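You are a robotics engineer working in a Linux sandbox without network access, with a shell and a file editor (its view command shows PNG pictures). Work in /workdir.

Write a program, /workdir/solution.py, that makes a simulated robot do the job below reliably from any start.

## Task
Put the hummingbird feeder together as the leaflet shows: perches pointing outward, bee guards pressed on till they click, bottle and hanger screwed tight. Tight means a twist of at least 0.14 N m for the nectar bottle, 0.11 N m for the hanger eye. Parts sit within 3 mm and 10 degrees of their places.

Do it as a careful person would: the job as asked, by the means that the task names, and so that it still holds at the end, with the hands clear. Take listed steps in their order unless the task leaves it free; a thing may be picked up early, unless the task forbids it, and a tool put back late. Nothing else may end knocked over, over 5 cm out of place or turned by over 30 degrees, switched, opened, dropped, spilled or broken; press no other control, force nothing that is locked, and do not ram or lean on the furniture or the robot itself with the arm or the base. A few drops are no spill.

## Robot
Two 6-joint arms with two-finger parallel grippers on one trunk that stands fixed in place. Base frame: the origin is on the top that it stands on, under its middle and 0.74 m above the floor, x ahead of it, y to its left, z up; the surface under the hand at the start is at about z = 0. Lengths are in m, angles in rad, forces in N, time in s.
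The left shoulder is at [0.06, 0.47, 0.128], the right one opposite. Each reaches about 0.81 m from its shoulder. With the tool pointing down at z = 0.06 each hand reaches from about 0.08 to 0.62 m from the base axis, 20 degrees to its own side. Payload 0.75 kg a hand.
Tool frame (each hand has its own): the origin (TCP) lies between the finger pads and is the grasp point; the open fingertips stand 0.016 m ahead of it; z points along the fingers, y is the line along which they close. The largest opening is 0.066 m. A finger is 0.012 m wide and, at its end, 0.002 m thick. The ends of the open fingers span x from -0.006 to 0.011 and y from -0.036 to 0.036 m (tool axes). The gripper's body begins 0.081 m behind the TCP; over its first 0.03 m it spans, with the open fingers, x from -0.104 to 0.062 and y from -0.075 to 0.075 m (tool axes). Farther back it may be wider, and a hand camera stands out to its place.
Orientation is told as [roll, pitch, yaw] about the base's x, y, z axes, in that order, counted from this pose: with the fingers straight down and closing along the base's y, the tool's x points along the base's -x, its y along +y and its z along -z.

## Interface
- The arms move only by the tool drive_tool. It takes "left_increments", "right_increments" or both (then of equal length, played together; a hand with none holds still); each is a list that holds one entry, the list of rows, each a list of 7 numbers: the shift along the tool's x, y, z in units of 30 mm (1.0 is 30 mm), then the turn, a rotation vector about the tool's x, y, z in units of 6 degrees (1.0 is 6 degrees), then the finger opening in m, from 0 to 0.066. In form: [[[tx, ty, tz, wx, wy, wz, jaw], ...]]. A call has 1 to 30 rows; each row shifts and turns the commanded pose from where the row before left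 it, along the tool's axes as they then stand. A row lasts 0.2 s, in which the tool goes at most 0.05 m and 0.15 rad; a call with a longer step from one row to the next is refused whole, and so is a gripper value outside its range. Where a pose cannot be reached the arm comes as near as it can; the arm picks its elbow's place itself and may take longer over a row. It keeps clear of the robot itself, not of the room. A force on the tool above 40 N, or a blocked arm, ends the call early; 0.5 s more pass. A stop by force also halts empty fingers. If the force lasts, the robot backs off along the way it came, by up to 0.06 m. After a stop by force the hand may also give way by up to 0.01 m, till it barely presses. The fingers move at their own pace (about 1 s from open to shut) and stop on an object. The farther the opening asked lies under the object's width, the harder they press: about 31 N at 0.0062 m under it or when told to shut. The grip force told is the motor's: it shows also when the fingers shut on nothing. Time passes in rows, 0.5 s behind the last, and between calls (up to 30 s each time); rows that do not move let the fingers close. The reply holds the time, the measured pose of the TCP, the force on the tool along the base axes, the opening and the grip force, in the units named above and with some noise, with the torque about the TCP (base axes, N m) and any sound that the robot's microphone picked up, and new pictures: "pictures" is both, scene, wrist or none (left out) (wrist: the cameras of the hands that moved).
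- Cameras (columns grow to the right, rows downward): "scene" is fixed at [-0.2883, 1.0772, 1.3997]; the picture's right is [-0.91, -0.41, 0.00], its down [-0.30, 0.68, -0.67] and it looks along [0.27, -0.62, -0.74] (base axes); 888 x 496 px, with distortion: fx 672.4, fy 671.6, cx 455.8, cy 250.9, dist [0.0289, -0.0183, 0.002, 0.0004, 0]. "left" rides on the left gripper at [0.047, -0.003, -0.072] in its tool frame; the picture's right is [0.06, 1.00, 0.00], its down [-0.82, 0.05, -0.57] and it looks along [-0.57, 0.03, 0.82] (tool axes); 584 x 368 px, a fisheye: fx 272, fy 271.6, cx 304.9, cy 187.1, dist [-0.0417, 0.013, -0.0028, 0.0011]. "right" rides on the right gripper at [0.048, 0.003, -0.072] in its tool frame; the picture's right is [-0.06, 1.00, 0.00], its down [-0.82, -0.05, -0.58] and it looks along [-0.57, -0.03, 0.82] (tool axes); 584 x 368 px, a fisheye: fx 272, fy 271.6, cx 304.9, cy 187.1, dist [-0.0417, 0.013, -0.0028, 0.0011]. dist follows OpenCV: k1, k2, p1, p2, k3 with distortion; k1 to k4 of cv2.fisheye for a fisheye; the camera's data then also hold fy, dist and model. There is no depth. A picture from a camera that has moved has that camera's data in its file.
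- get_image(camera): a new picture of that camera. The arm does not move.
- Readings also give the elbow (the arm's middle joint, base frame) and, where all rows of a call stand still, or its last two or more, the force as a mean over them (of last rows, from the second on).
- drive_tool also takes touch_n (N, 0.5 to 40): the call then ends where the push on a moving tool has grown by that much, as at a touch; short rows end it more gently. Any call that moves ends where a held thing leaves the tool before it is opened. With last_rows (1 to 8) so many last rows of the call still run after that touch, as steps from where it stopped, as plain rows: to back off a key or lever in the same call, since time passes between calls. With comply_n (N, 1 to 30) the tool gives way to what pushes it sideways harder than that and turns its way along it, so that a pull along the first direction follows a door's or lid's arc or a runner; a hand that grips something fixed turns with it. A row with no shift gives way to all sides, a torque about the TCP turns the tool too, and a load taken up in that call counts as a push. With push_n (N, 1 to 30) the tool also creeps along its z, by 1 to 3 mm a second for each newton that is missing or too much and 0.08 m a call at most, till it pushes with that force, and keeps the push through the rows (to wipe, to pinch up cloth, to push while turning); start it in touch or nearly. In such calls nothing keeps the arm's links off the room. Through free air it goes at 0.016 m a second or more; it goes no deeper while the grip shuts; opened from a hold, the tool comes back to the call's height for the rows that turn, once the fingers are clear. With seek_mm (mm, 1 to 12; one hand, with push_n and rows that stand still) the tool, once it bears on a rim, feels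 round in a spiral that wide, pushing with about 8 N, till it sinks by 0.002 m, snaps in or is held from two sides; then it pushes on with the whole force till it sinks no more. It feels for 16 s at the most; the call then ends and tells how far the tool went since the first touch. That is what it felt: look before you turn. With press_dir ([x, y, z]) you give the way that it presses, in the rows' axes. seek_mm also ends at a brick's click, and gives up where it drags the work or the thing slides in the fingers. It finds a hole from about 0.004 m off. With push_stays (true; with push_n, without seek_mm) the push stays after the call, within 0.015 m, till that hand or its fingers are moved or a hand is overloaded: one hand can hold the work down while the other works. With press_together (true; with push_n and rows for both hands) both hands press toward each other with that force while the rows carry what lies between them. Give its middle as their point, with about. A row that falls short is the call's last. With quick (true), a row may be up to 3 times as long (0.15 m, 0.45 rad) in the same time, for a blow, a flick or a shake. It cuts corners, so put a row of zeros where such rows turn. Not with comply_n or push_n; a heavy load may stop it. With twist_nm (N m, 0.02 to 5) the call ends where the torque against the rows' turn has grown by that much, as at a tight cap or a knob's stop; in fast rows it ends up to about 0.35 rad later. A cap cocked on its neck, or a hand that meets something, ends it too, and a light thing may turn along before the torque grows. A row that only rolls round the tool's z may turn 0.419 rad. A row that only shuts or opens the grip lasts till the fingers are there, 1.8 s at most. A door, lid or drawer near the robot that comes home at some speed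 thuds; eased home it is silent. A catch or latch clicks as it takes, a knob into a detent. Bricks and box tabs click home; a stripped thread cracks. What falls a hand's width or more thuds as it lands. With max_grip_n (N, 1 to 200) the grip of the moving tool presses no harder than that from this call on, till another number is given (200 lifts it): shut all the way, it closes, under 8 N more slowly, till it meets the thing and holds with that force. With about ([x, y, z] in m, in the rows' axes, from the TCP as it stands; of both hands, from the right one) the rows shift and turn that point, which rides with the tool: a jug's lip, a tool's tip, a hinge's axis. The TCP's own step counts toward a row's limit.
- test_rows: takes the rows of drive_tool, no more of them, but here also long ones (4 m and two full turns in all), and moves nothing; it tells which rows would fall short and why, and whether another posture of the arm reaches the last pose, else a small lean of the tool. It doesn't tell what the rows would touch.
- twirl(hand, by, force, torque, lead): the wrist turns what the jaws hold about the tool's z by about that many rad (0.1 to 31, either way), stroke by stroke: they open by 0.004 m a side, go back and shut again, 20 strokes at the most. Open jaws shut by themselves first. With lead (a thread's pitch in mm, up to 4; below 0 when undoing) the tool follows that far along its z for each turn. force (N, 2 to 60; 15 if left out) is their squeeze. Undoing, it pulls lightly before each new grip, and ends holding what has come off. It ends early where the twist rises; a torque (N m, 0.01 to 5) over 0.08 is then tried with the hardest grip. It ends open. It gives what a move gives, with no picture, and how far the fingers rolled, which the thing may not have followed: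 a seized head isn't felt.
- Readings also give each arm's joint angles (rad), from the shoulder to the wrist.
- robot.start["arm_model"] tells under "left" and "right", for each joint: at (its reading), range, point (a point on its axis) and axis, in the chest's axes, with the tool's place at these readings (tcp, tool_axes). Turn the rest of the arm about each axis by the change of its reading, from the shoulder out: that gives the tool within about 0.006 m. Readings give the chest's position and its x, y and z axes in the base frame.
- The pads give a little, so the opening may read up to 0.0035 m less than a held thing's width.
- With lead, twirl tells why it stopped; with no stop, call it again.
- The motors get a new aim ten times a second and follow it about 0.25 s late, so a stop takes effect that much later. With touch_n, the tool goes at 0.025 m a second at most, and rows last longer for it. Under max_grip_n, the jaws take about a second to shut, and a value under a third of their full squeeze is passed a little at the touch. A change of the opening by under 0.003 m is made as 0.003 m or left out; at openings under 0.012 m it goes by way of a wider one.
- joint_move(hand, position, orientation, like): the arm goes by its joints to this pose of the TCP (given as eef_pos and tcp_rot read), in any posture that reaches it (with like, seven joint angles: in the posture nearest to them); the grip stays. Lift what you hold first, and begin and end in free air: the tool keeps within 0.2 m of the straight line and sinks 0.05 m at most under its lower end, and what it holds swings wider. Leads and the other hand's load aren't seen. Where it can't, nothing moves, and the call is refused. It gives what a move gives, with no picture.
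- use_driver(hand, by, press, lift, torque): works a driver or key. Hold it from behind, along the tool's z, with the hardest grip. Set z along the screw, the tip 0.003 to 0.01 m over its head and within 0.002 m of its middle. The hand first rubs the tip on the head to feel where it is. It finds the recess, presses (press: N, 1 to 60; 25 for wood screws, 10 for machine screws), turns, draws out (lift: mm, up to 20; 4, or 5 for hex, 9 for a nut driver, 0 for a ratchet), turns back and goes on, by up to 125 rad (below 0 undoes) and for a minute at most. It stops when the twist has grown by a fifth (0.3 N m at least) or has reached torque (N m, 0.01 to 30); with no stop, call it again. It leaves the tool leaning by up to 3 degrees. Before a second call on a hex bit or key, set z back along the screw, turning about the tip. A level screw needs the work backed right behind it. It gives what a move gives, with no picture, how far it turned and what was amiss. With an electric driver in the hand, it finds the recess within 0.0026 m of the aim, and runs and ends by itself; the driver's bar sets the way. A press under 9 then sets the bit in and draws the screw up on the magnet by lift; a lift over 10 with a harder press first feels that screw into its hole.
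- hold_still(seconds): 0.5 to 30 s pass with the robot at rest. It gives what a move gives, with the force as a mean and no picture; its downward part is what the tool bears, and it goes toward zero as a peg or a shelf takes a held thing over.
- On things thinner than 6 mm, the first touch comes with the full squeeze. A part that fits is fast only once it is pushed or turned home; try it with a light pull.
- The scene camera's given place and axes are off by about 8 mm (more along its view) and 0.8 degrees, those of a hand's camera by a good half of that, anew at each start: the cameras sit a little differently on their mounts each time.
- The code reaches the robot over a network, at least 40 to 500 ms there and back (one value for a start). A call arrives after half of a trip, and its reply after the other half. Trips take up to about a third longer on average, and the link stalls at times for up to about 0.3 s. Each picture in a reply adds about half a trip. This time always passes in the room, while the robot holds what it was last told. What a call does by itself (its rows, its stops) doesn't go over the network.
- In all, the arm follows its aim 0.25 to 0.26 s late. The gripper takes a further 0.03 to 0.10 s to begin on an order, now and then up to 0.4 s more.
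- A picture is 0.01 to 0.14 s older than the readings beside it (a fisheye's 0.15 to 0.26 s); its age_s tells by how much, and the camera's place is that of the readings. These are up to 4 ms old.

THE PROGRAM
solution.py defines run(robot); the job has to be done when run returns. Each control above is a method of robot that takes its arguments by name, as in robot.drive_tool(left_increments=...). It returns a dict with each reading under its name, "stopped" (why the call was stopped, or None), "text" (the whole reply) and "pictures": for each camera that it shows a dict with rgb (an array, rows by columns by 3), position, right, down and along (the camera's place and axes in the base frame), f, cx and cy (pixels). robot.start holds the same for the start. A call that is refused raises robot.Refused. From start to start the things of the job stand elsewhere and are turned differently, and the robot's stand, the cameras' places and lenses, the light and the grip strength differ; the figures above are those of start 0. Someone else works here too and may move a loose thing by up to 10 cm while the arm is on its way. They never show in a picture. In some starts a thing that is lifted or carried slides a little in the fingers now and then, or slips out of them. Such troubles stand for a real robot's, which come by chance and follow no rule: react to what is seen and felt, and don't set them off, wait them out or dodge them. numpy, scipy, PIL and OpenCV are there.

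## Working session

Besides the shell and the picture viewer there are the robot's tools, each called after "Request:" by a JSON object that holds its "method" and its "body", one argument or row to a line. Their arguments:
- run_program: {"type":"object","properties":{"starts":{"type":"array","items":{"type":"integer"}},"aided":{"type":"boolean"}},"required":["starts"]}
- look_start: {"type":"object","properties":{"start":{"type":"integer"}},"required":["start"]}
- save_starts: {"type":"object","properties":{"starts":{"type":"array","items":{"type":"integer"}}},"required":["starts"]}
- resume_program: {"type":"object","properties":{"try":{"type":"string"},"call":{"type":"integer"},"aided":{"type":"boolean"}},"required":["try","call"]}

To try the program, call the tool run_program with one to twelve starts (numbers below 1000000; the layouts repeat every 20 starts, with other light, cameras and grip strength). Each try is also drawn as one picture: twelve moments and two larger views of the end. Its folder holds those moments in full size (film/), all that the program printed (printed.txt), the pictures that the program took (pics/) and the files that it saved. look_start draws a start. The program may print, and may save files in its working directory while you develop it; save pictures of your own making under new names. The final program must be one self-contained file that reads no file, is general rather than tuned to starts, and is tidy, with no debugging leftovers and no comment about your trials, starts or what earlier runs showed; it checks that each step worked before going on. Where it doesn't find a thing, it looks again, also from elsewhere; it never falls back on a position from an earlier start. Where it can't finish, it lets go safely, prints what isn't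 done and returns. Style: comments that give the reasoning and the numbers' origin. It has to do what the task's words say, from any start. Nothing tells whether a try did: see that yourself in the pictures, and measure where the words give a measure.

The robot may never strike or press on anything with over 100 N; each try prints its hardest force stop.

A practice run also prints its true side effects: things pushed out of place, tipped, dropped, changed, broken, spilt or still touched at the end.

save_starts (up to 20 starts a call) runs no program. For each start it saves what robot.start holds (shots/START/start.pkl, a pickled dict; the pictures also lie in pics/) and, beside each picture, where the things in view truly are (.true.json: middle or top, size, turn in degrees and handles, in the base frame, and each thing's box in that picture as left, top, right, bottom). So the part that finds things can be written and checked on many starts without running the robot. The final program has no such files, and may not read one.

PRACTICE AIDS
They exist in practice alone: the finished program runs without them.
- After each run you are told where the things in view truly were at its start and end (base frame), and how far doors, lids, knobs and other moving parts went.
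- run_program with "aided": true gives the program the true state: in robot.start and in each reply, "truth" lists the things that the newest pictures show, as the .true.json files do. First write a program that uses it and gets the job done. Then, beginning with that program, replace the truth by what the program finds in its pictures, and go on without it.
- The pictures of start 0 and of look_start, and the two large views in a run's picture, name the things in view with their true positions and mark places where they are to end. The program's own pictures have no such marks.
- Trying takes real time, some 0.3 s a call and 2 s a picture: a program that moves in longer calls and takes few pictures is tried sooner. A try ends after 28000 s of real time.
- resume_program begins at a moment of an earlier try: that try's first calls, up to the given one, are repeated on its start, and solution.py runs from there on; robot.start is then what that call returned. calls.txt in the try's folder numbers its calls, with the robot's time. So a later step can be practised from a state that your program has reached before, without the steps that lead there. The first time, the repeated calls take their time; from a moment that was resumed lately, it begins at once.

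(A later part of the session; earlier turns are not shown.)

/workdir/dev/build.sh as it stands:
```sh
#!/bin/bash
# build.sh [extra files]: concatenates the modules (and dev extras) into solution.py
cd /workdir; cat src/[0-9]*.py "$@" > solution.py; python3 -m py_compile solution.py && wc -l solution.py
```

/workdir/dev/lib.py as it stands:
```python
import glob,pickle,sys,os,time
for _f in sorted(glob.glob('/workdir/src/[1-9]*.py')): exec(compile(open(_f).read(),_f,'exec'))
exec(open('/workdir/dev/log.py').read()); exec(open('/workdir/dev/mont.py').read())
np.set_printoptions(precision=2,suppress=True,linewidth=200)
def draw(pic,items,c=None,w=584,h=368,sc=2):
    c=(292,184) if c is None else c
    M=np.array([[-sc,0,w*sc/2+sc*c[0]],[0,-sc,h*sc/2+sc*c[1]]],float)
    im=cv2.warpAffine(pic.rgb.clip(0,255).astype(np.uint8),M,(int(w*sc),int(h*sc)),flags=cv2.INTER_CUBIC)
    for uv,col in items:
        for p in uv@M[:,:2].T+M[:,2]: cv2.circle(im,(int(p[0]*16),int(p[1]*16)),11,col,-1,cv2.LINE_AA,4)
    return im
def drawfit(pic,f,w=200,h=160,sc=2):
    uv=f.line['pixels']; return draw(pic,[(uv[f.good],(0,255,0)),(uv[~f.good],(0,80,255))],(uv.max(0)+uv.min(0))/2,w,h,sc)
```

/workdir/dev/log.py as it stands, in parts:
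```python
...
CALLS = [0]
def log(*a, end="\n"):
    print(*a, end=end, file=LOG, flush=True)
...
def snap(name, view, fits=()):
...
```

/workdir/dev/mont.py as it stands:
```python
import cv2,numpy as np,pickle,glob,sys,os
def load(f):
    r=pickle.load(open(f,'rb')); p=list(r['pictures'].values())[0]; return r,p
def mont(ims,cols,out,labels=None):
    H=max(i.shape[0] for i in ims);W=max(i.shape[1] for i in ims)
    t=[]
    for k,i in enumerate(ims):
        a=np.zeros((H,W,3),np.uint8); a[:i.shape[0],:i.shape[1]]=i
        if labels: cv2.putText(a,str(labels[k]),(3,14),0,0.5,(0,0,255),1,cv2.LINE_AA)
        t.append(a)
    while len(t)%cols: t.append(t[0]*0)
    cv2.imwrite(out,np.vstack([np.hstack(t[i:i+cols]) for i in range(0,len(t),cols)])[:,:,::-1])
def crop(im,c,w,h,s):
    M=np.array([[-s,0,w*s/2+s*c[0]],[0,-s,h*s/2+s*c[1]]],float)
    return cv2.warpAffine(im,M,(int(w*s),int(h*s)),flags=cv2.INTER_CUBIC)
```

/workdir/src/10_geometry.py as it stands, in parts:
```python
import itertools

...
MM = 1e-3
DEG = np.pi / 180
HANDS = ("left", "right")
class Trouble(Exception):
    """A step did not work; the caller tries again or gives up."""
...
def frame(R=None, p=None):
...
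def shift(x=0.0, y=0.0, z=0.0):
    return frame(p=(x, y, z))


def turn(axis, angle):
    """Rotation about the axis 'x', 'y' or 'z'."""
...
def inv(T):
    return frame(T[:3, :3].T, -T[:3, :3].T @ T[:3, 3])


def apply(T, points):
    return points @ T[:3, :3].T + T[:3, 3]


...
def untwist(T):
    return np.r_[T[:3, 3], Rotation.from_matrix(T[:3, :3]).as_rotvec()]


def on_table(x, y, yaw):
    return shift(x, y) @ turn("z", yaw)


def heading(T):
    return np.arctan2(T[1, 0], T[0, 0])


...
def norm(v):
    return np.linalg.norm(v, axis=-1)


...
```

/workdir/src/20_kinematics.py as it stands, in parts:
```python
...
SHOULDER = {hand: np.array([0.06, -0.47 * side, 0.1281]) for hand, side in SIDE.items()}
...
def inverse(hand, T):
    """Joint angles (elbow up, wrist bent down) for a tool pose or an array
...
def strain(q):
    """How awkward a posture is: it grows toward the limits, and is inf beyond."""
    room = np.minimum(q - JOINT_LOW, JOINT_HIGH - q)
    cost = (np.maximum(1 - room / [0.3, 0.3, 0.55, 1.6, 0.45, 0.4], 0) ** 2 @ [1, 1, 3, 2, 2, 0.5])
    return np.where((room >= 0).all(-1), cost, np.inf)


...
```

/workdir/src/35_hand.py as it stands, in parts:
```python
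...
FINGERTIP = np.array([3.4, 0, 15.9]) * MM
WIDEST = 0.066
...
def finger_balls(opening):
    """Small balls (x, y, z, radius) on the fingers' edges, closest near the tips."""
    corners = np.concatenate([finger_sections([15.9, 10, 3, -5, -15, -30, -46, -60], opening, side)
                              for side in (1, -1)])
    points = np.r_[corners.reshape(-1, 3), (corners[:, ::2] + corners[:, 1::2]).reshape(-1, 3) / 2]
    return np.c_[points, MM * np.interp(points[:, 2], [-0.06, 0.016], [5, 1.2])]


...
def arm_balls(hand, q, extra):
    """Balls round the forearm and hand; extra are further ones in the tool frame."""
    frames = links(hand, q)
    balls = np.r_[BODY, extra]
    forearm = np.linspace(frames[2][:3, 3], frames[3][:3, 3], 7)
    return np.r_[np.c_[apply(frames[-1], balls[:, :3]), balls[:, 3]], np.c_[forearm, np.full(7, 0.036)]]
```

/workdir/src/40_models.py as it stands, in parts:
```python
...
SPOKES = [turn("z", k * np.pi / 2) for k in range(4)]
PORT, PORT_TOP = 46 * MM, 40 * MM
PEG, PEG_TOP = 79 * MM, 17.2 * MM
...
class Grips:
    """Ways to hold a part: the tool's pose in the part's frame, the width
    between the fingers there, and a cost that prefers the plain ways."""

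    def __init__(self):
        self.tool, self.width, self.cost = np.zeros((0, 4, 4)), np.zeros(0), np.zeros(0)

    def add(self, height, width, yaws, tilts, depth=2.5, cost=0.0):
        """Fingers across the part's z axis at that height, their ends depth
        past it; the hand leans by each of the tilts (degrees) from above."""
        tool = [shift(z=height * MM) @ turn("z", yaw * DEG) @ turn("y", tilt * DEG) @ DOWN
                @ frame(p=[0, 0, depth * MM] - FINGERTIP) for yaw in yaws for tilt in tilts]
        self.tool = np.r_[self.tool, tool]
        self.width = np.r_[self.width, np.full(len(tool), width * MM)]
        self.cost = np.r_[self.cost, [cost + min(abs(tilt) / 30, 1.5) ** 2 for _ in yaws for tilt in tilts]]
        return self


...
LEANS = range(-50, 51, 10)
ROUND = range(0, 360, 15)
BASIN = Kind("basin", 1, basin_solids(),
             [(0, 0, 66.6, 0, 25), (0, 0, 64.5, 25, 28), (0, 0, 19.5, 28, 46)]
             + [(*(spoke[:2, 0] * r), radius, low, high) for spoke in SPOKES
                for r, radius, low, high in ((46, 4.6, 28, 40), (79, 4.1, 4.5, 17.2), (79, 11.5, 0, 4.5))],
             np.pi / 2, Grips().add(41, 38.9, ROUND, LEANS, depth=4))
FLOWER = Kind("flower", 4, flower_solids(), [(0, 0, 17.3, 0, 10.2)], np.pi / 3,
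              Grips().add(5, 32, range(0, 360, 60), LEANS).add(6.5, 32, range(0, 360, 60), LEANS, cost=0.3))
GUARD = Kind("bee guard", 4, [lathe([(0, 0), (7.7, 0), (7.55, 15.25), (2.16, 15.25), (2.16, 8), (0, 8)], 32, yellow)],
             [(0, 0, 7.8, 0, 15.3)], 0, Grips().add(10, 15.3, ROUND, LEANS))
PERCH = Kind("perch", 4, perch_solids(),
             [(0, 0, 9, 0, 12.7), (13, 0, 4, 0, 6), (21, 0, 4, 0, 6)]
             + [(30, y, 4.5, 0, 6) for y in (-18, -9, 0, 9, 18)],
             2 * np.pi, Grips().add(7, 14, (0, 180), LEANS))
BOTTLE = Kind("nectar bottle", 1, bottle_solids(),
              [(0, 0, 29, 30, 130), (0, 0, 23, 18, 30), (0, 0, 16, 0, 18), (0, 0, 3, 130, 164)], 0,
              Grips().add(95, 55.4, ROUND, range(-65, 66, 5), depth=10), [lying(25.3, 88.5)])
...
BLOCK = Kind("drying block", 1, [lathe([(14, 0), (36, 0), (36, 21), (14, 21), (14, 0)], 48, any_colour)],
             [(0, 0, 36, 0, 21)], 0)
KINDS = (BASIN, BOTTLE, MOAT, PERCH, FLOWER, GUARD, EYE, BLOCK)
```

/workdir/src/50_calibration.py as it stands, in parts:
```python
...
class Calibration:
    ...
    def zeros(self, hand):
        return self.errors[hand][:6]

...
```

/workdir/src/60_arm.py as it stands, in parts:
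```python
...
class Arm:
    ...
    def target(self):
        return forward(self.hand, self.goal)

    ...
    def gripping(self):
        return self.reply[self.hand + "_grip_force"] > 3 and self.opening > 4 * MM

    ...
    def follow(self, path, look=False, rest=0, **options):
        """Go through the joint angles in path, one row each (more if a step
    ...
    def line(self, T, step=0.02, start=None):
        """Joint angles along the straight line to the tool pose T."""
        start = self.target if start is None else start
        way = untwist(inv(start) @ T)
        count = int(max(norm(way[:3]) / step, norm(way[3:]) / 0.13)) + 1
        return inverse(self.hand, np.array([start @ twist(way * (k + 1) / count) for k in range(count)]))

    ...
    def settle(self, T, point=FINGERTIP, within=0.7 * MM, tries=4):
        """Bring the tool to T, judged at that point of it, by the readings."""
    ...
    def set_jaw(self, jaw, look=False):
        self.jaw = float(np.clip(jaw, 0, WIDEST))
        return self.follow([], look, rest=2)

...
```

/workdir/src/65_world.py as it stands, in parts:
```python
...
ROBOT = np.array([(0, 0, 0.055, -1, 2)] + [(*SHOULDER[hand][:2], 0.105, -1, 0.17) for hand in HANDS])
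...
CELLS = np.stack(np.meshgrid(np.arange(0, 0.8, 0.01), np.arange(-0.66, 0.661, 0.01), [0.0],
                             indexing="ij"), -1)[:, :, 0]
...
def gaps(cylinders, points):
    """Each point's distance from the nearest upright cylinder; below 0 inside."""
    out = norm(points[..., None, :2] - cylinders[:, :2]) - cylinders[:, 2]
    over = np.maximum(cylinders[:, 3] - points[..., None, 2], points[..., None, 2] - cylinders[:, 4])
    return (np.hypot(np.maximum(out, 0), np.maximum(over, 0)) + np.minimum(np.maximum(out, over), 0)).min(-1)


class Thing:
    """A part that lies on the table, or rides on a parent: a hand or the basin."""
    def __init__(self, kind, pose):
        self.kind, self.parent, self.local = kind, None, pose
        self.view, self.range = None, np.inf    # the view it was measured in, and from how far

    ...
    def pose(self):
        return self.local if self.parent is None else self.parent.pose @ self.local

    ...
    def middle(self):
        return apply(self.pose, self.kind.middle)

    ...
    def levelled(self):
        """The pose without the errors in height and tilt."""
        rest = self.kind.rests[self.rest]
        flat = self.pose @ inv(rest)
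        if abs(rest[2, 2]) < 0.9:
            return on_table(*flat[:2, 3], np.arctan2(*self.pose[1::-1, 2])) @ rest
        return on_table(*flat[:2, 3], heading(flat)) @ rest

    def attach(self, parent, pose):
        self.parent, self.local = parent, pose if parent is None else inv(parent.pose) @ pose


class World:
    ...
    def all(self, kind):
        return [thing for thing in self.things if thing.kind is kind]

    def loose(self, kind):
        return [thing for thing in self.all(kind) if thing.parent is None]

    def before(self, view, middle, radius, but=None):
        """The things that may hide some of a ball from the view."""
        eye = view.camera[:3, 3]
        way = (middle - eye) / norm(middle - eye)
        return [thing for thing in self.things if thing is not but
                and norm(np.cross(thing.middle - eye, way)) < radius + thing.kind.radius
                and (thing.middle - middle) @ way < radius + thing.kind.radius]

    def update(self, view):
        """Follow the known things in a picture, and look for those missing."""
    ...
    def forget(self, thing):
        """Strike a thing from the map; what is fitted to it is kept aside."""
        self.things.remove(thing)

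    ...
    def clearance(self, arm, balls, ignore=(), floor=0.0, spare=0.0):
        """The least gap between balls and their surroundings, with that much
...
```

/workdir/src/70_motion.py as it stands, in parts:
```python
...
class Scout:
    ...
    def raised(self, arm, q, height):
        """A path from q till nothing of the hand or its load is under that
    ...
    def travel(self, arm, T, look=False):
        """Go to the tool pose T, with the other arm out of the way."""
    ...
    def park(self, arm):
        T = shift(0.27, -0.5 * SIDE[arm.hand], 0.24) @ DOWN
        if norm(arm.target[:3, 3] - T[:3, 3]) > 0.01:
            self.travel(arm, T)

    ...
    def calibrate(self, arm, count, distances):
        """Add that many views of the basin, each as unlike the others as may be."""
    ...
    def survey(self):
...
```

```bash
cd /workdir
python3 - <<'E'
s=open('/workdir/src/40_models.py').read()
s=s.replace("self.cost = np.r_[self.cost, [cost + min(abs(tilt) / 30, 1.5) ** 2 for _ in yaws for tilt in tilts]]","self.cost = np.r_[self.cost, np.full(len(tool), cost)]")
s=s.replace("between the fingers there, and a cost that prefers the plain ways.","between the fingers there, and a cost for the second-best ways.")
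s=s.replace("Grips().add(10, 15.3, ROUND, LEANS))","Grips().add(10.5, 15.3, ROUND, LEANS, depth=3).add(12, 15.3, ROUND, LEANS, cost=0.5))")
open('/workdir/src/40_models.py','w').write(s)
E
cat > src/80_handling.py <<'E'


# ---------------------------------------------------------------------------
# Taking things and putting them somewhere.
# ---------------------------------------------------------------------------

HOVER = 45 * MM         # above a grip, for a close look before the hand goes down
SQUEEZE = 6 * MM        # the jaws are told this much under a width: about 30 N
LET_GO = 7 * MM         # and this much over it to let go
# How far a held part may be from where it was last seen (tool axes): the
# pads fix it across the jaws, but it can slide and swing between them.
IN_HAND = np.r_[2 * MM, 0.7 * MM, 2 * MM, 0.02, 0.06, 0.04]

Move = collections.namedtuple("Move", "arm grip width opening goal cost")


class Handler(Scout):
    def effort(self, arm, tools, lift):
        """Joint angles and cost of tool poses: inf where they or the poses
        that much above are out of reach, or the jaws do not close level."""
        q = inverse(arm.hand, tools)
        lean = np.arccos(np.clip(-tools[..., 2, 2], -1, 1))
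        fine = (np.abs(tools[..., 2, 1]) < 0.17) & (lean < 65 * DEG)
        fine &= np.isfinite(strain(inverse(arm.hand, shift(z=lift) @ tools)))
        return q, np.where(fine, strain(q) + (lean / (35 * DEG)) ** 2, np.inf)

    def opening_for(self, arm, thing, tool, width, spare):
        """The widest fitting opening with which the hand can come down on a thing."""
        floor = thing.pose[2, 3] - thing.levelled[2, 3]
        for more in (26, 18, 12):
            opening = min(width + more * MM, WIDEST)
            balls = np.concatenate([arm_balls(arm.hand, inverse(arm.hand, shift(z=lift) @ tool), finger_balls(opening))
                                    for lift in (0, 15 * MM, HOVER)])
            if self.world.clearance(arm, balls, floor=floor, spare=spare * (more > 12)) > 0:
                return opening
        return None

    def plan(self, thing, goals, extra=0.0, grips=None, arms=None, lift=0.03):
        """The easiest Move that brings a thing to one of the goal poses, which
        cost that much extra; None if there is none."""
        grips, options = grips or thing.kind.grips, []
        for arm in arms or self.arms:
            picks = thing.pose @ grips.tool
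            q, cost = self.effort(arm, picks, HOVER)
            # The dice make a second attempt differ from a failed one.
            cost += grips.cost + 0.1 * norm(q - arm.goal) + thing.failures * self.dice.random(len(q))
            usable = np.nonzero(np.isfinite(cost))[0]
            ends, total = self.effort(arm, goals[:, None] @ grips.tool[usable], lift)
            total = 1.5 * total + cost[usable] + 0.05 * norm(ends - q[usable]) + np.reshape(extra, (-1, 1))
            options += [(total[m, n], arm, usable[n], m, ends[m, n]) for m, n in zip(*np.nonzero(np.isfinite(total)))]
        options.sort(key=lambda option: option[0])
        openings, checks = {}, 0
        for cost, arm, n, m, end in options:
            if (arm, n) not in openings:
                openings[arm, n] = self.opening_for(arm, thing, thing.pose @ grips.tool[n], grips.width[n], 3 * MM)
            if openings[arm, n]:
                balls = arm_balls(arm.hand, end, finger_balls(grips.width[n] + LET_GO))
                if self.world.clearance(arm, balls, ignore=[thing], spare=3 * MM) > 0:
                    return Move(arm, grips.tool[n], grips.width[n], openings[arm, n], m, cost)
                checks += 1
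                if checks > 2500:
                    break
        return None

    def take(self, thing, plan):
        """Pick a thing up as plan() says. It is asked anew after each look,
        as the thing may lie otherwise than was thought."""
        view = None
        for _ in range(5):
            move = plan()
            if move is None:
                raise Trouble(f"no way to take the {thing.kind.name}")
            arm, hover = move.arm, shift(z=HOVER) @ thing.pose @ move.grip
            off = untwist(inv(arm.target) @ hover)
            if view and thing.view is view and view.hand == arm.hand and norm(off[:3]) < 0.02 and norm(off[3:]) < 0.3:
                break
            self.park(self.other(arm))
            arm.jaw = max(move.opening, min(move.width + 0.03, WIDEST))
            view = self.travel(arm, hover, look=True)
            self.world.update(view)
            log("hover", thing.kind.name, arm.hand, "cost %.1f" % move.cost, "q", arm.goal.round(2), thing.view is view, snap("hover", view))  #D
            if thing not in self.world.things:
                raise Trouble(f"the {thing.kind.name} is no longer there")
        else:
            self.world.forget(thing)
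            raise Trouble(f"the {thing.kind.name} cannot be made out")
        arm.jaw = move.opening
        for _ in range(2):
            tool = thing.pose @ move.grip
            arm.follow(arm.line(shift(z=22 * MM) @ tool))
            arm.settle(shift(z=14 * MM) @ tool, within=1.2 * MM)
            view = arm.follow(arm.line(tool, 4 * MM), look=True)
            others = self.world.before(view, thing.middle, thing.kind.radius, thing)
            fit = view.fit(thing.kind, thing.pose, thing.kind.spread * [0.4, 0.4, 0.5, 1, 1, 0.3], others)
            if fit.share > thing.kind.share:
                thing.local = fit.place
            off = apply(inv(view.tool) @ thing.pose @ move.grip, FINGERTIP) - FINGERTIP
            log("  at grip", "share %.2f" % fit.share, "off", off * 1e3, snap("grip", view, [fit]))  #D
            if fit.share > thing.kind.share and (np.abs(off) < np.array([1.8, 3, 1.8]) * MM).all():
                break
        else:
            if fit.share < 0.35 or norm(off) > 4 * MM:
                arm.move([0, 0, HOVER])
                raise Trouble(f"the {thing.kind.name} is not between the fingers")
        arm.set_jaw(move.width - SQUEEZE)
        log("  grip", arm.opening, arm.reply[arm.hand + "_grip_force"])  #D
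        if not arm.gripping or abs(arm.opening + 1.5 * MM - move.width) > 4 * MM:
            arm.set_jaw(move.opening)
            arm.move([0, 0, HOVER])
            raise Trouble(f"the grip on the {thing.kind.name} failed")
        # The jaws have pushed the part to their middle.
        across = apply(inv(view.tool) @ thing.pose @ move.grip, FINGERTIP)[1]
        thing.parent, thing.local, arm.held = arm, shift(y=-across) @ inv(view.tool) @ thing.pose, thing
        self.check_held(arm, arm.move([0, 0, 18 * MM], 6 * MM, look=True))
        return move

    def check_held(self, arm, view):
        """Measure how the part sits between the fingers."""
        thing = arm.held
        if not arm.gripping:
            raise Trouble(f"the {thing.kind.name} has slipped out of the fingers")

        def fit_from(slide, swing):
            guess = view.tool @ frame(p=FINGERTIP + slide) @ turn("y", swing) @ frame(p=-FINGERTIP) @ thing.local
            return view.fit(thing.kind, guess, IN_HAND, axes=view.tool, reaches=(5, 3, 2, 2))

        fit = fit_from(np.zeros(3), 0)
        if fit.share < 0.75:
            fit = max([fit] + [fit_from(np.array([x, 0, z]) * MM, swing) for x, z in ((0, 0), (-3, 0), (3, 0), (0, 3), (0, -3), (0, 6))
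                               for swing in (-0.25, 0, 0.25)], key=lambda f: f.count * (1.15 if f is fit else 1))
        change = untwist(inv(view.tool) @ fit.place @ inv(thing.local)) if fit.count else 0  #D
        log("  held", "share %.2f %.2f n %d" % (fit.share, fit.inner, fit.count), "d", (apply(inv(view.tool) @ fit.place, thing.kind.middle) - apply(thing.local, thing.kind.middle)) * 1e3, np.degrees(change[3:]).round(1) if fit.count else 0, snap("held", view, [fit]))  #D
        if fit.share > 0.5:
            thing.local = inv(view.tool) @ fit.place
        return fit.share > 0.5

    def let_go(self, arm, parent=None, rise=HOVER):
        """Open the jaws, rise, and look at what was left."""
        thing = arm.held
        thing.attach(parent, thing.pose)
        arm.held, thing.range = None, np.inf
        arm.set_jaw(arm.opening + 1.5 * MM + LET_GO)
        arm.move([0, 0, 15 * MM], 5 * MM)
        arm.jaw = min(arm.jaw + 0.02, WIDEST)
        return arm.follow(self.raised(arm, arm.goal, arm.target[2, 3] + rise - 0.035), look=True)

    def put_down(self, arm, goal):
        thing = arm.held
        view = self.travel(arm, shift(z=18 * MM) @ goal @ inv(thing.local), look=True)
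        self.check_held(arm, view)
        tool = goal @ inv(thing.local)
        arm.settle(shift(z=9 * MM) @ tool, within=1.5 * MM)
        # A little too deep: the soft joints give way, and nothing is dropped.
        arm.follow(arm.line(shift(z=-2 * MM) @ tool, 3 * MM))
        log("  put", (arm.pose[:3, 3] - tool[:3, 3]) * 1e3)  #D
        view = self.let_go(arm)
        self.world.update(view)
        log("  left at", thing.view is view, (thing.pose[:3, 3] - goal[:3, 3]) * 1e3, snap("left", view))  #D

    def free_spots(self, thing, cost):
        """A few well separated places with room for a thing and the fingers,
        cheapest first by cost(points)."""
        points = CELLS[::2, ::2].reshape(-1, 3)
        room = thing.kind.radius + 0.022
        free = ((gaps(ROBOT, points) > room + 0.04) & (norm(points - self.site[:3, 3]) > KEEP_CLEAR + thing.kind.radius + 0.01)
                & (points[:, 0] < 0.56 - thing.kind.radius) & (points[:, 0] > 0.07) & (np.abs(points[:, 1]) < 0.5))
        for other in self.world.things:
            if other is not thing:
                free &= norm(points[:, :2] - other.middle[:2]) > room + other.kind.radius
        points, spots = points[free], []
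        for point in points[np.argsort(cost(points))]:
            if len(spots) < 8 and all(norm(point - spot) > 0.035 for spot in spots):
                spots.append(point)
        return np.array(spots)

    def shift_to(self, thing, goals, extra=0.0):
        move = self.take(thing, lambda: self.plan(thing, goals, extra))
        self.put_down(move.arm, goals[move.goal])

    def lay_aside(self, thing, rests, onward):
        """Move a thing to a free spot, in the first of these rests that it can
        be brought into; onward(points) is the cost of going on from there."""
        def cost(points):
            reach = np.min([norm(points[:, :2] - arm_reach) for arm_reach in shoulders], 0)
            return onward(points) + 3 * norm(points - thing.middle) + 30 * np.maximum(reach - 0.52, 0)

        shoulders = [SHOULDER[hand][:2] for hand in HANDS if norm(thing.middle[:2] - SHOULDER[hand][:2]) < 0.55]
        shoulders = shoulders or [SHOULDER["left" if thing.middle[1] > 0 else "right"][:2]]
        spots = self.free_spots(thing, cost)
        for rest in rests:
            centred = frame(p=-apply(rest, thing.kind.middle) * [1, 1, 0]) @ rest
            goals = np.array([on_table(*spot[:2], yaw * DEG) @ centred for spot in spots for yaw in ROUND[::2]])
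            extra = np.repeat(cost(spots), len(ROUND[::2]))
            if self.plan(thing, goals, extra):
                return self.shift_to(thing, goals, extra)
        raise Trouble(f"there is nowhere to put the {thing.kind.name}")
E
cat > src/90_job.py <<'E'


# ---------------------------------------------------------------------------
# The job.
# ---------------------------------------------------------------------------

KEEP_CLEAR = 0.125      # round the basin's middle: the perches reach to 114 mm


class Assembler(Handler):
    @property
    def basin(self):
        return self.world.all(BASIN)[0]

    def in_the_way(self, site):
        """The loose things that lie where the feeder or the fingers will be."""
        return [thing for thing in self.world.things if thing.parent is None and thing.kind is not BASIN
                and norm(apply(thing.pose, thing.kind.cloud)[:, :2] - site[:2, 3]).min()
                < (KEEP_CLEAR - 0.02 if thing.kind in (FLOWER, GUARD) else KEEP_CLEAR)]

    def set_up_basin(self):
        """Stand the basin where both hands reach all of it from above, with
        its pegs on the diagonals, and as little to clear away as may be."""
        def cost(site):
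            reach = [norm(site[:2, 3] - SHOULDER[hand][:2]) for hand in HANDS]
            blocking = [{BLOCK: 100, BOTTLE: 1.5}.get(thing.kind, 0.5) for thing in self.in_the_way(site)]
            return sum(blocking) + 4000 * (max(reach[0] - 0.505, 0) ** 2 + max(reach[1] - 0.49, 0) ** 2)

        self.site = min((on_table(x, y, np.pi / 4) for x in np.arange(0.21, 0.3, 0.01)
                         for y in np.arange(-0.05, 0.031, 0.01)), key=cost)
        log("site", self.site[:2, 3], [t.kind.name for t in self.in_the_way(self.site)])  #D
        while self.in_the_way(self.site):
            thing = self.in_the_way(self.site)[0]
            side = "left" if thing.kind in (FLOWER, PERCH) else "right"
            self.lay_aside(thing, [thing.kind.rests[thing.rest]], self.handy([side]))
        self.shift_to(self.basin, np.array([self.site @ spoke for spoke in SPOKES]))
        self.calibration.places.append(np.r_[self.basin.pose[:2, 3], heading(self.basin.pose)])
        for arm in self.arms:
            self.calibrate(arm, 6, (0.16, 0.2, 0.26))
        self.basin.local = on_table(*self.calibration.places[-1])
        for thing in self.world.things:
            thing.range = np.inf

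    def handy(self, hands):
        """A cost for spots on the table that is low where one of these hands works well."""
        return lambda points: 20 * np.min([np.maximum(np.abs(norm(points[:, :2] - SHOULDER[hand][:2]) - 0.4) - 0.1, 0)
                                           for hand in hands], 0)

    def see_basin(self, view):
        """Measure the basin anew, in the same picture as what the hand holds."""
        basin = self.basin
        others = self.world.before(view, basin.middle, BASIN.radius, basin)
        fit = view.fit(BASIN, basin.pose, np.r_[3 * MM, 3 * MM, 2 * MM, 0.01, 0.01, 0.03], others, reaches=(8, 5, 3, 2, 2))
        log("  basin", "share %.2f %.2f n %d" % (fit.share, fit.inner, fit.count), "d", untwist(inv(basin.pose) @ fit.place) * 1e3, snap("basin", view, [fit]))  #D
        if fit.share < 0.6:
            raise Trouble("the basin is not where it was")
        basin.local = fit.place

    def line_up(self, arm, seat, entry):
        """Bring the held part over its seat, just clear of what it goes onto,
        and return the tool's pose with the part home."""
        thing = arm.held

        def home():
            return self.basin.pose @ seat @ inv(thing.local)

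        view = self.travel(arm, shift(z=entry + 16 * MM) @ home(), look=True)
        for attempt in range(5):
            self.check_held(arm, view)
            self.see_basin(view)
            off = (inv(self.basin.pose @ seat) @ thing.pose)[:3, 3]
            log("  line up", off * 1e3)  #D
            if attempt and norm(off[:2]) < (0.5 + 0.1 * attempt) * MM:
                break
            arm.settle(shift(z=entry + 3 * MM) @ home(), thing.local[:3, 3], 0.45 * MM)
            view = arm.follow([], look=True)
        return home()

    def seated(self, thing, seat, view):
        """How far a part that was let go is from its seat: (across, up, tilt)."""
        self.see_basin(view)
        others = self.world.before(view, thing.middle, thing.kind.radius, thing)
        fit = view.fit(thing.kind, self.basin.pose @ seat, np.r_[[2 * MM] * 3, 0.1, 0.1, 0.2], others)
        off = inv(self.basin.pose @ seat) @ fit.place
        log("  seated", "share %.2f %.2f" % (fit.share, fit.inner), off[:3, 3] * 1e3, np.degrees(untwist(off)[3:]).round(1), snap("seated", view, [fit]))  #D
        return fit

    def fit_small(self, kind, radius, height, entry, yaws):
        spokes = list(SPOKES)
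        while spokes:
            thing = max(self.world.loose(kind), key=lambda thing: abs(thing.middle[1]))
            seats = np.array([spoke @ shift(radius, 0, height) @ turn("z", yaw * DEG) for spoke in spokes for yaw in yaws])
            move = self.take(thing, lambda: self.plan(thing, self.basin.pose @ seats))
            arm, seat = move.arm, seats[move.goal]
            home = self.line_up(arm, seat, entry)
            arm.follow(arm.line(shift(z=-1.5 * MM) @ home, 2 * MM), rest=2)
            log("  down", (arm.pose[:3, 3] - home[:3, 3]) * 1e3, arm.reply[arm.hand + "_wrist_force"])  #D
            if kind is GUARD:  #D
                for k in range(8):  #D
                    arm.move([0, 0, -3 * MM], 1.5 * MM, rest=2)  #D
                    log("  press", (arm.pose[:3, 3] - home[:3, 3]) * 1e3, arm.reply[arm.hand + "_wrist_force"])  #D
                    if "click" in arm.reply["text"]: break  #D
                arm.follow(arm.line(home, 3 * MM))  #D
            view = arm.follow([], look=True)
            self.check_held(arm, view)
            self.see_basin(view)
            log("  in seat", (inv(self.basin.pose @ seat) @ thing.pose)[:3, 3] * 1e3)  #D
            self.seated(thing, seat, self.let_go(arm, self.basin))
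            thing.local = seat
            spokes.pop(move.goal // len(yaws))
E
sed -i 's/^import itertools/import collections\nimport itertools/' src/10_geometry.py
sed -i 's/        self.view, self.range = None, np.inf    # the view it was measured in, and from how far/&\n        self.failures = 0/' src/65_world.py
cat > dev/e3.py <<'E'

import traceback
def save(s, name):
    keep = [(o, o.robot) for o in [s] + s.arms]
    for o, _ in keep: o.robot = None
    views = [(t, t.view) for t in s.world.things]
    for t, _ in views: t.view = None
    state = dict(site=getattr(s, "site", None), errors=s.calibration.errors, seat=s.calibration.seat, places=s.calibration.places, views=s.calibration.views,
                 things=[(t.kind.name, t.parent is not None, t.local) for t in s.world.things], world=(s.world.bare, s.world.paper, s.world.leaflet),
                 arms=[dict(jaw=a.jaw, goal=a.goal, aim=a.aim, anchored=a.anchored, way=a.way, bias=a.bias) for a in s.arms], calls=CALLS[0])
    pickle.dump(state, open(name + ".pkl", "wb"))
    for o, r in keep: o.robot = r
    for t, v in views: t.view = v
    print("saved", name, "at call", CALLS[0])
def run(robot):
    s = Assembler(robot)
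    try:
        s.survey()
        s.set_up_basin(); save(s, "basin")
        s.fit_small(FLOWER, PORT, 28 * MM, 12 * MM, range(0, 360, 20)); save(s, "flowers")
        s.fit_small(GUARD, PORT, 33 * MM, 7 * MM, ROUND); save(s, "guards")
        s.fit_small(PERCH, PEG, 4.5 * MM, 12.7 * MM, [0]); save(s, "perches")
    except Exception:
        print(traceback.format_exc()[-900:])
E
dev/build.sh dev/log.py dev/e3.py
```

```text
1680 solution.py
```

Request:
{"method": "run_program", "body": {
  "starts": [1,5],
  "aided": true
}}

```text
start 1: the program ran to its end; ended at 486 s after 165 calls; force stops 0; side effects: none; picture: runs/010_start1/film.png
truly, at the start (base frame, m): feeder basin middle [0.363, 0.059, 0.023], turned -4.0 degrees; feeder flower middle [0.348, 0.358, 0.005], turned -146.0 degrees; feeder perch middle [0.474, 0.23, 0.007], turned -147.0 degrees; feeder flower middle [0.27, 0.231, 0.005], turned 33.0 degrees; feeder perch middle [0.221, 0.419, 0.007], turned 115.0 degrees; feeder flower middle [0.409, -0.114, 0.005], turned -7.0 degrees; feeder perch middle [0.591, 0.309, 0.007], turned -138.0 degrees; feeder flower middle [0.218, 0.128, 0.005], turned -43.0 degrees; feeder perch middle [0.506, 0.088, 0.007], turned 71.0 degrees; ant moat middle [0.406, -0.187, 0.012], turned -69.0 degrees; bee guard middle [0.445, -0.301, 0.008], turned -177.0 degrees; bee guard middle [0.471, -0.086, 0.008], turned -141.0 degrees; bee guard middle [0.327, -0.079, 0.008], turned 33.0 degrees; bee guard middle [0.608, -0.238, 0.008], turned -133.0 degrees; nectar bottle middle [0.271, -0.229, 0.028], turned -97.0 degrees; hanger eye middle [0.507, -0.381, 0.007], turned -149.0 degrees
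truly, at the end (base frame, m): feeder basin middle [0.215, -0.013, 0.023], turned -44.0 degrees; feeder flower middle [0.246, 0.02, 0.033], turned 176.0 degrees; feeder perch middle [0.474, 0.23, 0.007], turned -147.0 degrees; feeder flower middle [0.181, 0.018, 0.033], turned 6.0 degrees; feeder perch middle [0.221, 0.419, 0.007], turned 115.0 degrees; feeder flower middle [0.247, -0.045, 0.033], turned 6.0 degrees; feeder perch middle [0.591, 0.309, 0.007], turned -138.0 degrees; feeder flower middle [0.183, -0.047, 0.033], turned -63.0 degrees; feeder perch middle [0.506, 0.088, 0.007], turned 71.0 degrees; ant moat middle [0.406, -0.187, 0.012], turned -69.0 degrees; bee guard middle [0.445, -0.301, 0.008], turned -177.0 degrees; bee guard middle [0.471, -0.086, 0.008], turned -141.0 degrees; bee guard middle [0.327, -0.079, 0.008], turned 33.0 degrees; nectar bottle middle [0.271, -0.229, 0.028], turned -97.0 degrees; hanger eye middle [0.507, -0.381, 0.007], turned -149.0 degrees; bottle drying block middle [0.33, -0.335, 0.011], turned -90.0 degrees
saved basin at call 77
saved flowers at call 165
Traceback (most recent call last):
  File "solution.py", line 1677, in run
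    s.fit_small(GUARD, PORT, 33 * MM, 7 * MM, ROUND); save(s, "guards")
    ~~~~~~~~~~~^^^^^^^^^^^^^^^^^^^^^^^^^^^^^^^^^^^^^
  File "solution.py", line 1612, in fit_small
    move = self.take(thing, lambda: self.plan(thing, self.basin.pose @ seats))
  File "solution.py", line 1395, in take
    raise Trouble(f"no way to take the {thing.kind.name}")
<run_path>.Trouble: no way to take the bee guard

start 5: the program ran to its end; ended at 411 s after 111 calls; force stops 0; side effects: none; picture: runs/010_start5/film.png
truly, at the start (base frame, m): feeder basin middle [0.354, -0.061, 0.023], turned -83.0 degrees; feeder flower middle [0.44, 0.265, 0.005], turned -47.0 degrees; feeder perch middle [0.186, 0.152, 0.007], turned -81.0 degrees; feeder flower middle [0.459, 0.078, 0.005], turned -164.0 degrees; feeder perch middle [0.154, 0.018, 0.007], turned -65.0 degrees; feeder flower middle [0.2, -0.197, 0.005], turned 87.0 degrees; feeder perch middle [0.293, 0.176, 0.007], turned -112.0 degrees; feeder flower middle [0.114, 0.232, 0.005], turned 40.0 degrees; feeder perch middle [0.456, 0.146, 0.007], turned -175.0 degrees; ant moat middle [0.509, -0.042, 0.012], turned 142.0 degrees; bee guard middle [0.174, -0.118, 0.008], turned -20.0 degrees; bee guard middle [0.212, -0.077, 0.008], turned 18.0 degrees; bee guard middle [0.112, -0.231, 0.008], turned 179.0 degrees; bee guard middle [0.504, -0.367, 0.008], turned 172.0 degrees; nectar bottle middle [0.37, -0.54, 0.028], turned -99.0 degrees; hanger eye middle [0.41, -0.208, 0.007], turned -97.0 degrees
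truly, at the end (base frame, m): feeder basin middle [0.216, -0.013, 0.023], turned -45.0 degrees; feeder flower middle [0.361, 0.295, 0.005], turned -48.0 degrees; feeder perch middle [0.186, 0.152, 0.007], turned -81.0 degrees; feeder flower middle [0.459, 0.078, 0.005], turned -164.0 degrees; feeder perch middle [0.096, 0.121, 0.007], turned -60.0 degrees; feeder flower middle [0.2, -0.197, 0.005], turned 87.0 degrees; feeder perch middle [0.293, 0.176, 0.007], turned -112.0 degrees; feeder flower middle [0.114, 0.232, 0.005], turned 40.0 degrees; feeder perch middle [0.456, 0.146, 0.007], turned -175.0 degrees; ant moat middle [0.509, -0.042, 0.012], turned 142.0 degrees; bee guard middle [0.174, -0.118, 0.008], turned -20.0 degrees; bee guard middle [0.238, -0.16, 0.008], turned 16.0 degrees; bee guard middle [0.112, -0.231, 0.008], turned 179.0 degrees; bee guard middle [0.504, -0.367, 0.008], turned 172.0 degrees; nectar bottle middle [0.37, -0.54, 0.028], turned -99.0 degrees; hanger eye middle [0.41, -0.208, 0.007], turned -97.0 degrees
saved basin at call 109
Traceback (most recent call last):
  File "solution.py", line 1676, in run
    s.fit_small(FLOWER, PORT, 28 * MM, 12 * MM, range(0, 360, 20)); save(s, "flowers")
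    ~~~~~~~~~~~^^^^^^^^^^^^^^^^^^^^^^^^^^^^^^^^^^^^^^^^^^^^^^^^^^^
  File "solution.py", line 1612, in fit_small
    move = self.take(thing, lambda: self.plan(thing, self.basin.pose @ seats))
  File "solution.py", line 1406, in take
    raise Trouble(f"the {thing.kind.name} is no longer there")
<run_path>.Trouble: the flower is no longer there
```

```bash
cd /workdir
grep -v "^search" runs/010_start1/log.txt | cut -c1-170 | head -75; tail -4 runs/010_start5/log.txt | cut -c1-200
```

```text
cal left 0.83 192; cal left 0.83 133; cal left 0.82 137; cal left 1.0 176; cal left 1.0 221; cal left 0.72 118; cal right 0.87 140; cal right 0.89 181; cal right 0.82 137
site [ 0.21 -0.01] []
hover basin left cost 0.2 q [ 0.94  0.57  1.17  0.    1.39 -0.17] True 1
  at grip share 0.99 off [0.599 1.633 0.502] 2
  grip 0.0384 32.5
  held share 0.80 0.37 n 176 d [ 0.491  0.491 -1.316] [-2.5 -0.  -0.6] 3
  held share 0.85 0.43 n 181 d [ 0.181 -0.045  0.225] [-0.4 -0.4 -0.1] 4
  put [ 0.567 -0.967  2.522]
  left at True [ 1.929 -2.431  0.995] 5
cal left 0.97 230; cal left 0.66 135; cal left 0.87 139; cal left 0.99 222; cal left 0.98 212; cal left 0.78 162; cal left 0.97 209; cal right 0.97 202; cal right 0.91 21
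  at grip share 0.84 off [-0.148  1.31  -0.529] 7
  grip 0.0316 31.7
  held share 0.84 0.82 n 118 d [-0.681  0.393 -2.222] [0.3 1.1 0.2] 8
  held share 0.86 0.86 n 120 d [-0.009  0.082 -0.018] [ 0.2 -0.3  0. ] 9
  basin share 0.87 0.73 n 230 d [ 0.78   0.276 -0.727  5.931 -0.585 -0.875] 10
  line up [-2.709  0.17  26.079]
  held share 0.83 0.85 n 115 d [-0.252  0.001  0.387] [-0.2 -0.5 -0.2] 11
  basin share 0.82 0.78 n 220 d [-0.431 -0.13   0.142 -1.377  0.741 -0.426] 12
  line up [ 0.422  0.328 14.349]
  down [-0.33  -0.357  1.35 ] [1.1, -0.9, 4.9]
  held share 0.92 0.74 n 128 d [ 0.177 -0.028 -0.223] [0.1 0.4 0.2] 13
  basin share 0.80 0.79 n 231 d [-0.434 -0.681  1.019 -3.892  2.012 -0.545] 14
  in seat [-0.281 -0.151  0.634]
  basin share 0.95 0.81 n 278 d [-0.002  1.144 -0.316  2.188 -1.062  3.922] 15
  seated share 1.00 0.89 [-0.177 -0.04   1.068] [ 0.9 -0.  -0.4] 16
hover flower left cost 0.2 q [ 0.87  0.02  2.13 -0.    0.99 -0.12] True 17
  at grip share 0.88 off [-0.215  0.577 -0.328] 18
  grip 0.0316 32.0
  held share 0.81 0.82 n 114 d [-1.251  0.408 -1.631] [0.1 0.9 0.2] 19
  held share 0.80 0.82 n 111 d [ 0.122  0.022 -0.245] [0.3 0.1 0.4] 20
  basin share 0.90 0.70 n 209 d [-0.386 -0.392  0.068  1.106  0.499  1.997] 21
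  line up [ 1.473  4.398 26.078]
  held share 0.82 0.86 n 113 d [-0.028 -0.001  0.03 ] [-0.  -0.  -0.1] 22
  basin share 0.91 0.74 n 220 d [ 0.617  0.539 -1.096  0.993 -2.911 -0.099] 23
  line up [ 0.184  0.27  14.958]
  down [ 0.018 -1.215  1.515] [1.3, -2.1, 8.9]
  held share 0.89 0.74 n 123 d [0.038 0.006 0.221] [ 0.2  1.  -0.1] 24
  basin share 0.81 0.74 n 207 d [-0.754 -0.854  0.714 -1.991  2.003  5.49 ] 25
  in seat [ 0.138 -0.004  0.669]
  basin share 0.94 0.77 n 263 d [-0.039  0.116  0.364  0.779  0.731 -0.008] 26
  seated share 0.99 0.88 [0.019 0.037 1.001] [ 1.  -0.  -0.2] 27
hover flower left cost 0.1 q [ 1.16  0.2   1.89 -0.    1.06 -0.09] True 28
  at grip share 0.88 off [0.51  0.727 0.792] 29
  grip 0.0316 32.4
  held share 0.80 0.74 n 107 d [ 0.284  0.396 -1.414] [ 0.1  1.4 -0. ] 30
  held share 0.66 0.88 n 90 d [-0.176  0.088  0.346] [ 0.3 -0.7  0.6] 31
  basin share 0.94 0.82 n 119 d [ 1.205 -0.748  0.249  4.336  1.947  8.365] 32
  line up [-2.111  3.495 25.544]
  held share 0.71 0.93 n 95 d [-0.065  0.013  0.002] [ 0.3 -0.3 -0. ] 33
  basin share 0.96 0.80 n 124 d [-0.984  0.284 -0.069 -0.154  0.067 -1.91 ] 34
  line up [ 1.306  0.291 15.021]
  held share 0.70 0.91 n 95 d [-0.041 -0.02   0.102] [ 0.2 -0.1  0. ] 35
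  basin share 0.94 0.79 n 117 d [ 0.585 -0.162 -0.309  1.071 -0.797  1.497] 36
  line up [-1.752 -0.075 17.434]
  held share 0.70 0.91 n 94 d [ 0.005  0.012 -0.013] [0.1 0.  0.1] 37
  basin share 0.94 0.76 n 120 d [ 0.043  0.21  -0.085  0.443 -0.603 -1.662] 38
  line up [ 0.074 -0.448 15.364]
  down [ 0.203 -1.319  0.717] [0.6, -0.7, 2.2]
  held share 0.78 0.78 n 106 d [ 0.161 -0.007 -0.19 ] [-0.4  0.3 -0.4] 39
  basin share 0.94 0.74 n 118 d [-0.255 -0.306  0.137  0.151 -4.03   4.167] 40
  in seat [-0.029 -0.542  0.967]
  basin share 0.98 0.82 n 172 d [ 0.006 -0.177  0.482 -0.7    1.435 -2.139] 41
  seated share 0.90 0.96 [ 0.035 -0.47   0.425] [-0.6 -0.6  0.3] 42
hover flower left cost 3.4 q [ 1.12  0.96  0.68 -0.3   1.07 -2.52] True 43
  at grip share 1.00 off [-1.202 -0.942  1.384] 44
  grip 0.0316 32.0
  held share 0.89 0.96 n 122 d [ 1.673  0.52  -2.319] [ 0.1  0.4 -0.4] 45
  held share 0.88 1.00 n 123 d [ 0.042 -0.008 -0.266] [ 0.3 -1.   0. ] 46
  basin share 0.95 0.68 n 139 d [-0.755  0.492 -0.166 -0.351 -4.577  1.173] 47
  line up [-1.272  1.773 19.934]
  held share 0.88 1.00 n 123 d [ 0.011  0.006 -0.071] [ 0.2 -0.4  0.1] 48
  basin share 0.99 0.74 n 133 d [ 0.902  0.343 -1.061  3.481 -1.205  1.781] 49
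  line up [-0.206  0.676 14.845]
  held share 0.88 1.00 n 123 d [ 0.006 -0.004 -0.041] [ 0.1 -0.3  0. ] 50
  basin share 0.97 0.73 n 148 d [-0.8   -0.655  0.666 -2.487  1.098 -0.783] 51
  put [-0.982 -0.364 -0.534]
  left at True [-1.145 -1.023 -1.333] 15
cal left 0.98 205; cal left 0.98 235; cal left 0.86 234; cal left 0.79 166; cal left 0.93 207; cal left 0.96 280; cal right 0.98 198; cal right 0.99 245; cal right 0.94 317; cal right 0.8 150; cal rig
hover flower left cost 0.2 q [ 0.49  0.37  1.62 -0.    1.15  0.18] False 16
```

```bash
cd /workdir && cat > dev/ckpt.py <<'E'

import traceback
def save(s, name):
    state = dict(site=getattr(s, "site", None), errors=s.calibration.errors, seat=s.calibration.seat, places=s.calibration.places, views=s.calibration.views,
                 things=[(t.kind.name, t.parent.hand if isinstance(t.parent, Arm) else t.parent is not None, t.local) for t in s.world.things], world=(s.world.bare, s.world.paper, s.world.leaflet),
                 arms=[dict(jaw=a.jaw, goal=a.goal, aim=a.aim, anchored=a.anchored, way=a.way, bias=a.bias) for a in s.arms], calls=CALLS[0],
                 replies=[{k: v for k, v in a.reply.items() if k != "pictures"} for a in s.arms])
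    pickle.dump(state, open(name + ".pkl", "wb"))
    log("SAVED", name, "at call", CALLS[0]); print(name, CALLS[0], end="; ")
def restore(robot, path):
    D = pickle.load(open(path, "rb"))
    s = Assembler.__new__(Assembler); s.robot = robot; s.site = D["site"]; s.dice = np.random.default_rng(0); s.height = 0.075; s.last = np.array([.3, 0, 0])
    c = s.calibration = Calibration.__new__(Calibration); c.errors, c.seat, c.places, c.views = D["errors"], D["seat"], D["places"], D["views"]
    s.arms = [Arm(robot, h, c) for h in HANDS]
    for a, d in zip(s.arms, D["arms"]): a.__dict__.update(d)
    w = s.world = World(s.arms); w.bare, w.paper, w.leaflet = D["world"]
    kinds = {k.name: k for k in KINDS}
    w.things = [Thing(kinds[n], T) for n, p, T in D["things"]]
    for t, (n, p, T) in zip(w.things, D["things"]):
        if p in HANDS: t.parent = s.arms[HANDS.index(p)]; t.parent.held = t
        elif p: t.parent = w.all(BASIN)[0]
    CALLS[0] = D["calls"]
    return s
def offline(path):
    D = pickle.load(open(path, "rb"))
    class R: pass
    r = R(); r.start = {}
    if "replies" in D:
        for h, rep in zip(HANDS, D["replies"]): r.start.update({k: v for k, v in rep.items() if k.startswith(h)})
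    else:
        for h, a in zip(HANDS, D["arms"]): r.start.update({h + "_joint angles": np.insert(a["goal"] - D["errors"][h][:6], 2, 0), h + "_opening": a["jaw"], h + "_grip_force": 0})
    return restore(r, path)
E
echo "exec(open('/workdir/dev/ckpt.py').read())" >> dev/lib.py
cat > dev/t20.py <<'E'
exec(open('/workdir/dev/lib.py').read())
s=offline('runs/010_start1/flowers.pkl')
print(s.world.leaflet[36:50])
seats=np.array([sp@shift(PORT,0,.033)@turn('z',y*DEG) for sp in SPOKES for y in ROUND])
for t in s.world.loose(GUARD):
    t0=time.time(); m=s.plan(t,s.basin.pose@seats); print(t.middle,t.pose[2,:3],m and (m.arm.hand,m.cost,m.opening),time.time()-t0)
    a=s.arms[1]; q,c=s.effort(a,t.pose@GUARD.grips.tool,HOVER); print(np.isfinite(c).sum(), sum(s.opening_for(a,t,t.pose@GUARD.grips.tool[n],.0153,.003) is not None for n in np.nonzero(np.isfinite(c))[0]))
for n in range(0,11):
  G=GUARD.grips.tool[n]; B=finger_balls(.0223); P=apply(s.basin.pose@seats[0]@G,B[:,:3])
  print(n,[round((gaps(t.kind.hull,apply(inv(t.pose),P))-B[:,3]).min()*1e3,1) for t in s.world.things if t.kind in(BASIN,FLOWER)])
E
python3 dev/t20.py
```

```text
[9.   9.   9.   9.   9.   9.   9.   9.   9.   9.   9.   0.61 0.61 0.61]
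[ 0.32 -0.08  0.01] [0. 0. 1.] ('left', np.float64(0.9298870257775202), np.float64(0.0413)) 3.179826498031616
428 127
[ 0.44 -0.3   0.01] [ 0. -0.  1.] None 3.1040170192718506
448 385
[ 0.61 -0.24  0.01] [ 0. -0.  1.] None 3.258662223815918
186 164
[ 0.47 -0.08  0.01] [ 0. -0.  1.] None 3.225435495376587
298 271
0 [np.float64(4.9), np.float64(32.8), np.float64(14.5), np.float64(-1.7), np.float64(14.5)]
1 [np.float64(5.5), np.float64(43.2), np.float64(19.3), np.float64(-1.4), np.float64(19.3)]
2 [np.float64(5.5), np.float64(52.2), np.float64(23.8), np.float64(-1.0), np.float64(23.8)]
3 [np.float64(5.4), np.float64(59.9), np.float64(26.9), np.float64(-0.4), np.float64(26.9)]
4 [np.float64(5.4), np.float64(65.0), np.float64(30.0), np.float64(0.3), np.float64(30.0)]
5 [np.float64(5.4), np.float64(67.9), np.float64(31.8), np.float64(1.1), np.float64(31.8)]
6 [np.float64(5.4), np.float64(68.8), np.float64(33.2), np.float64(0.3), np.float64(33.2)]
7 [np.float64(5.4), np.float64(68.6), np.float64(34.0), np.float64(-0.4), np.float64(34.0)]
8 [np.float64(5.5), np.float64(68.6), np.float64(34.1), np.float64(-1.0), np.float64(34.1)]
9 [np.float64(5.5), np.float64(68.7), np.float64(34.3), np.float64(-1.4), np.float64(34.3)]
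10 [np.float64(5.4), np.float64(69.1), np.float64(34.7), np.float64(-1.7), np.float64(34.7)]
```

```bash
cd /workdir && python3 - <<'E'
s=open('/workdir/src/40_models.py').read()
s=s.replace("Grips().add(10.5, 15.3, ROUND, LEANS, depth=3).add(12, 15.3, ROUND, LEANS, cost=0.5))","Grips().add(11.7, 15.3, ROUND, LEANS, depth=3).add(12.7, 15.3, ROUND, LEANS, cost=0.5))")
open('/workdir/src/40_models.py','w').write(s)
s=open('/workdir/src/80_handling.py').read()
a=s.index("        openings, checks = {}, 0"); b=s.index("    def take(")
s=s[:a]+'''        openings, blocked = {}, set()
        for cost, arm, n, m, end in options:
            if (arm, n) not in openings:
                openings[arm, n] = self.opening_for(arm, thing, thing.pose @ grips.tool[n], grips.width[n], 3 * MM)
            # Many grips of a round part end in the same posture.
            posture = (arm, *np.round(end, 3))
            if openings[arm, n] and posture not in blocked:
                balls = arm_balls(arm.hand, end, finger_balls(grips.width[n] + LET_GO))
                if self.world.clearance(arm, balls, ignore=[thing], spare=3 * MM) > 0:
                    return Move(arm, grips.tool[n], grips.width[n], openings[arm, n], m, cost)
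                blocked.add(posture)
        return None

'''+s[b:]
open('/workdir/src/80_handling.py','w').write(s)
E
cat > dev/e3.py <<'E'

def run(robot):
    s = restore(robot, "/workdir/runs/010_start1/flowers.pkl")
    try:
        s.fit_small(GUARD, PORT, 33 * MM, 7 * MM, ROUND); save(s, "guards")
        s.fit_small(PERCH, PEG, 4.5 * MM, 12.7 * MM, [0]); save(s, "perches")
    except Exception:
        print(traceback.format_exc()[-700:])
E
dev/build.sh dev/log.py dev/ckpt.py dev/e3.py; python3 dev/t20.py | head -9; tail -3 runs/010_start1/calls.txt | cut -c1-200
```

```text
1696 solution.py
[9.   9.   9.   9.   9.   9.   9.   9.   9.   9.   9.   0.61 0.61 0.61]
[ 0.32 -0.08  0.01] [0. 0. 1.] ('left', np.float64(0.8663153399067084), np.float64(0.0413)) 1.4657022953033447
429 129
[ 0.44 -0.3   0.01] [ 0. -0.  1.] None 4.205518007278442
448 386
[ 0.61 -0.24  0.01] [ 0. -0.  1.] None 2.20737886428833
186 166
[ 0.47 -0.08  0.01] [ 0. -0.  1.] ('left', np.float64(3.2895938713626256), np.float64(0.0413)) 1.9019746780395508
298 272
163 482.9 s drive_tool
164 484.2 s drive_tool
165 486.2 s drive_tool
```

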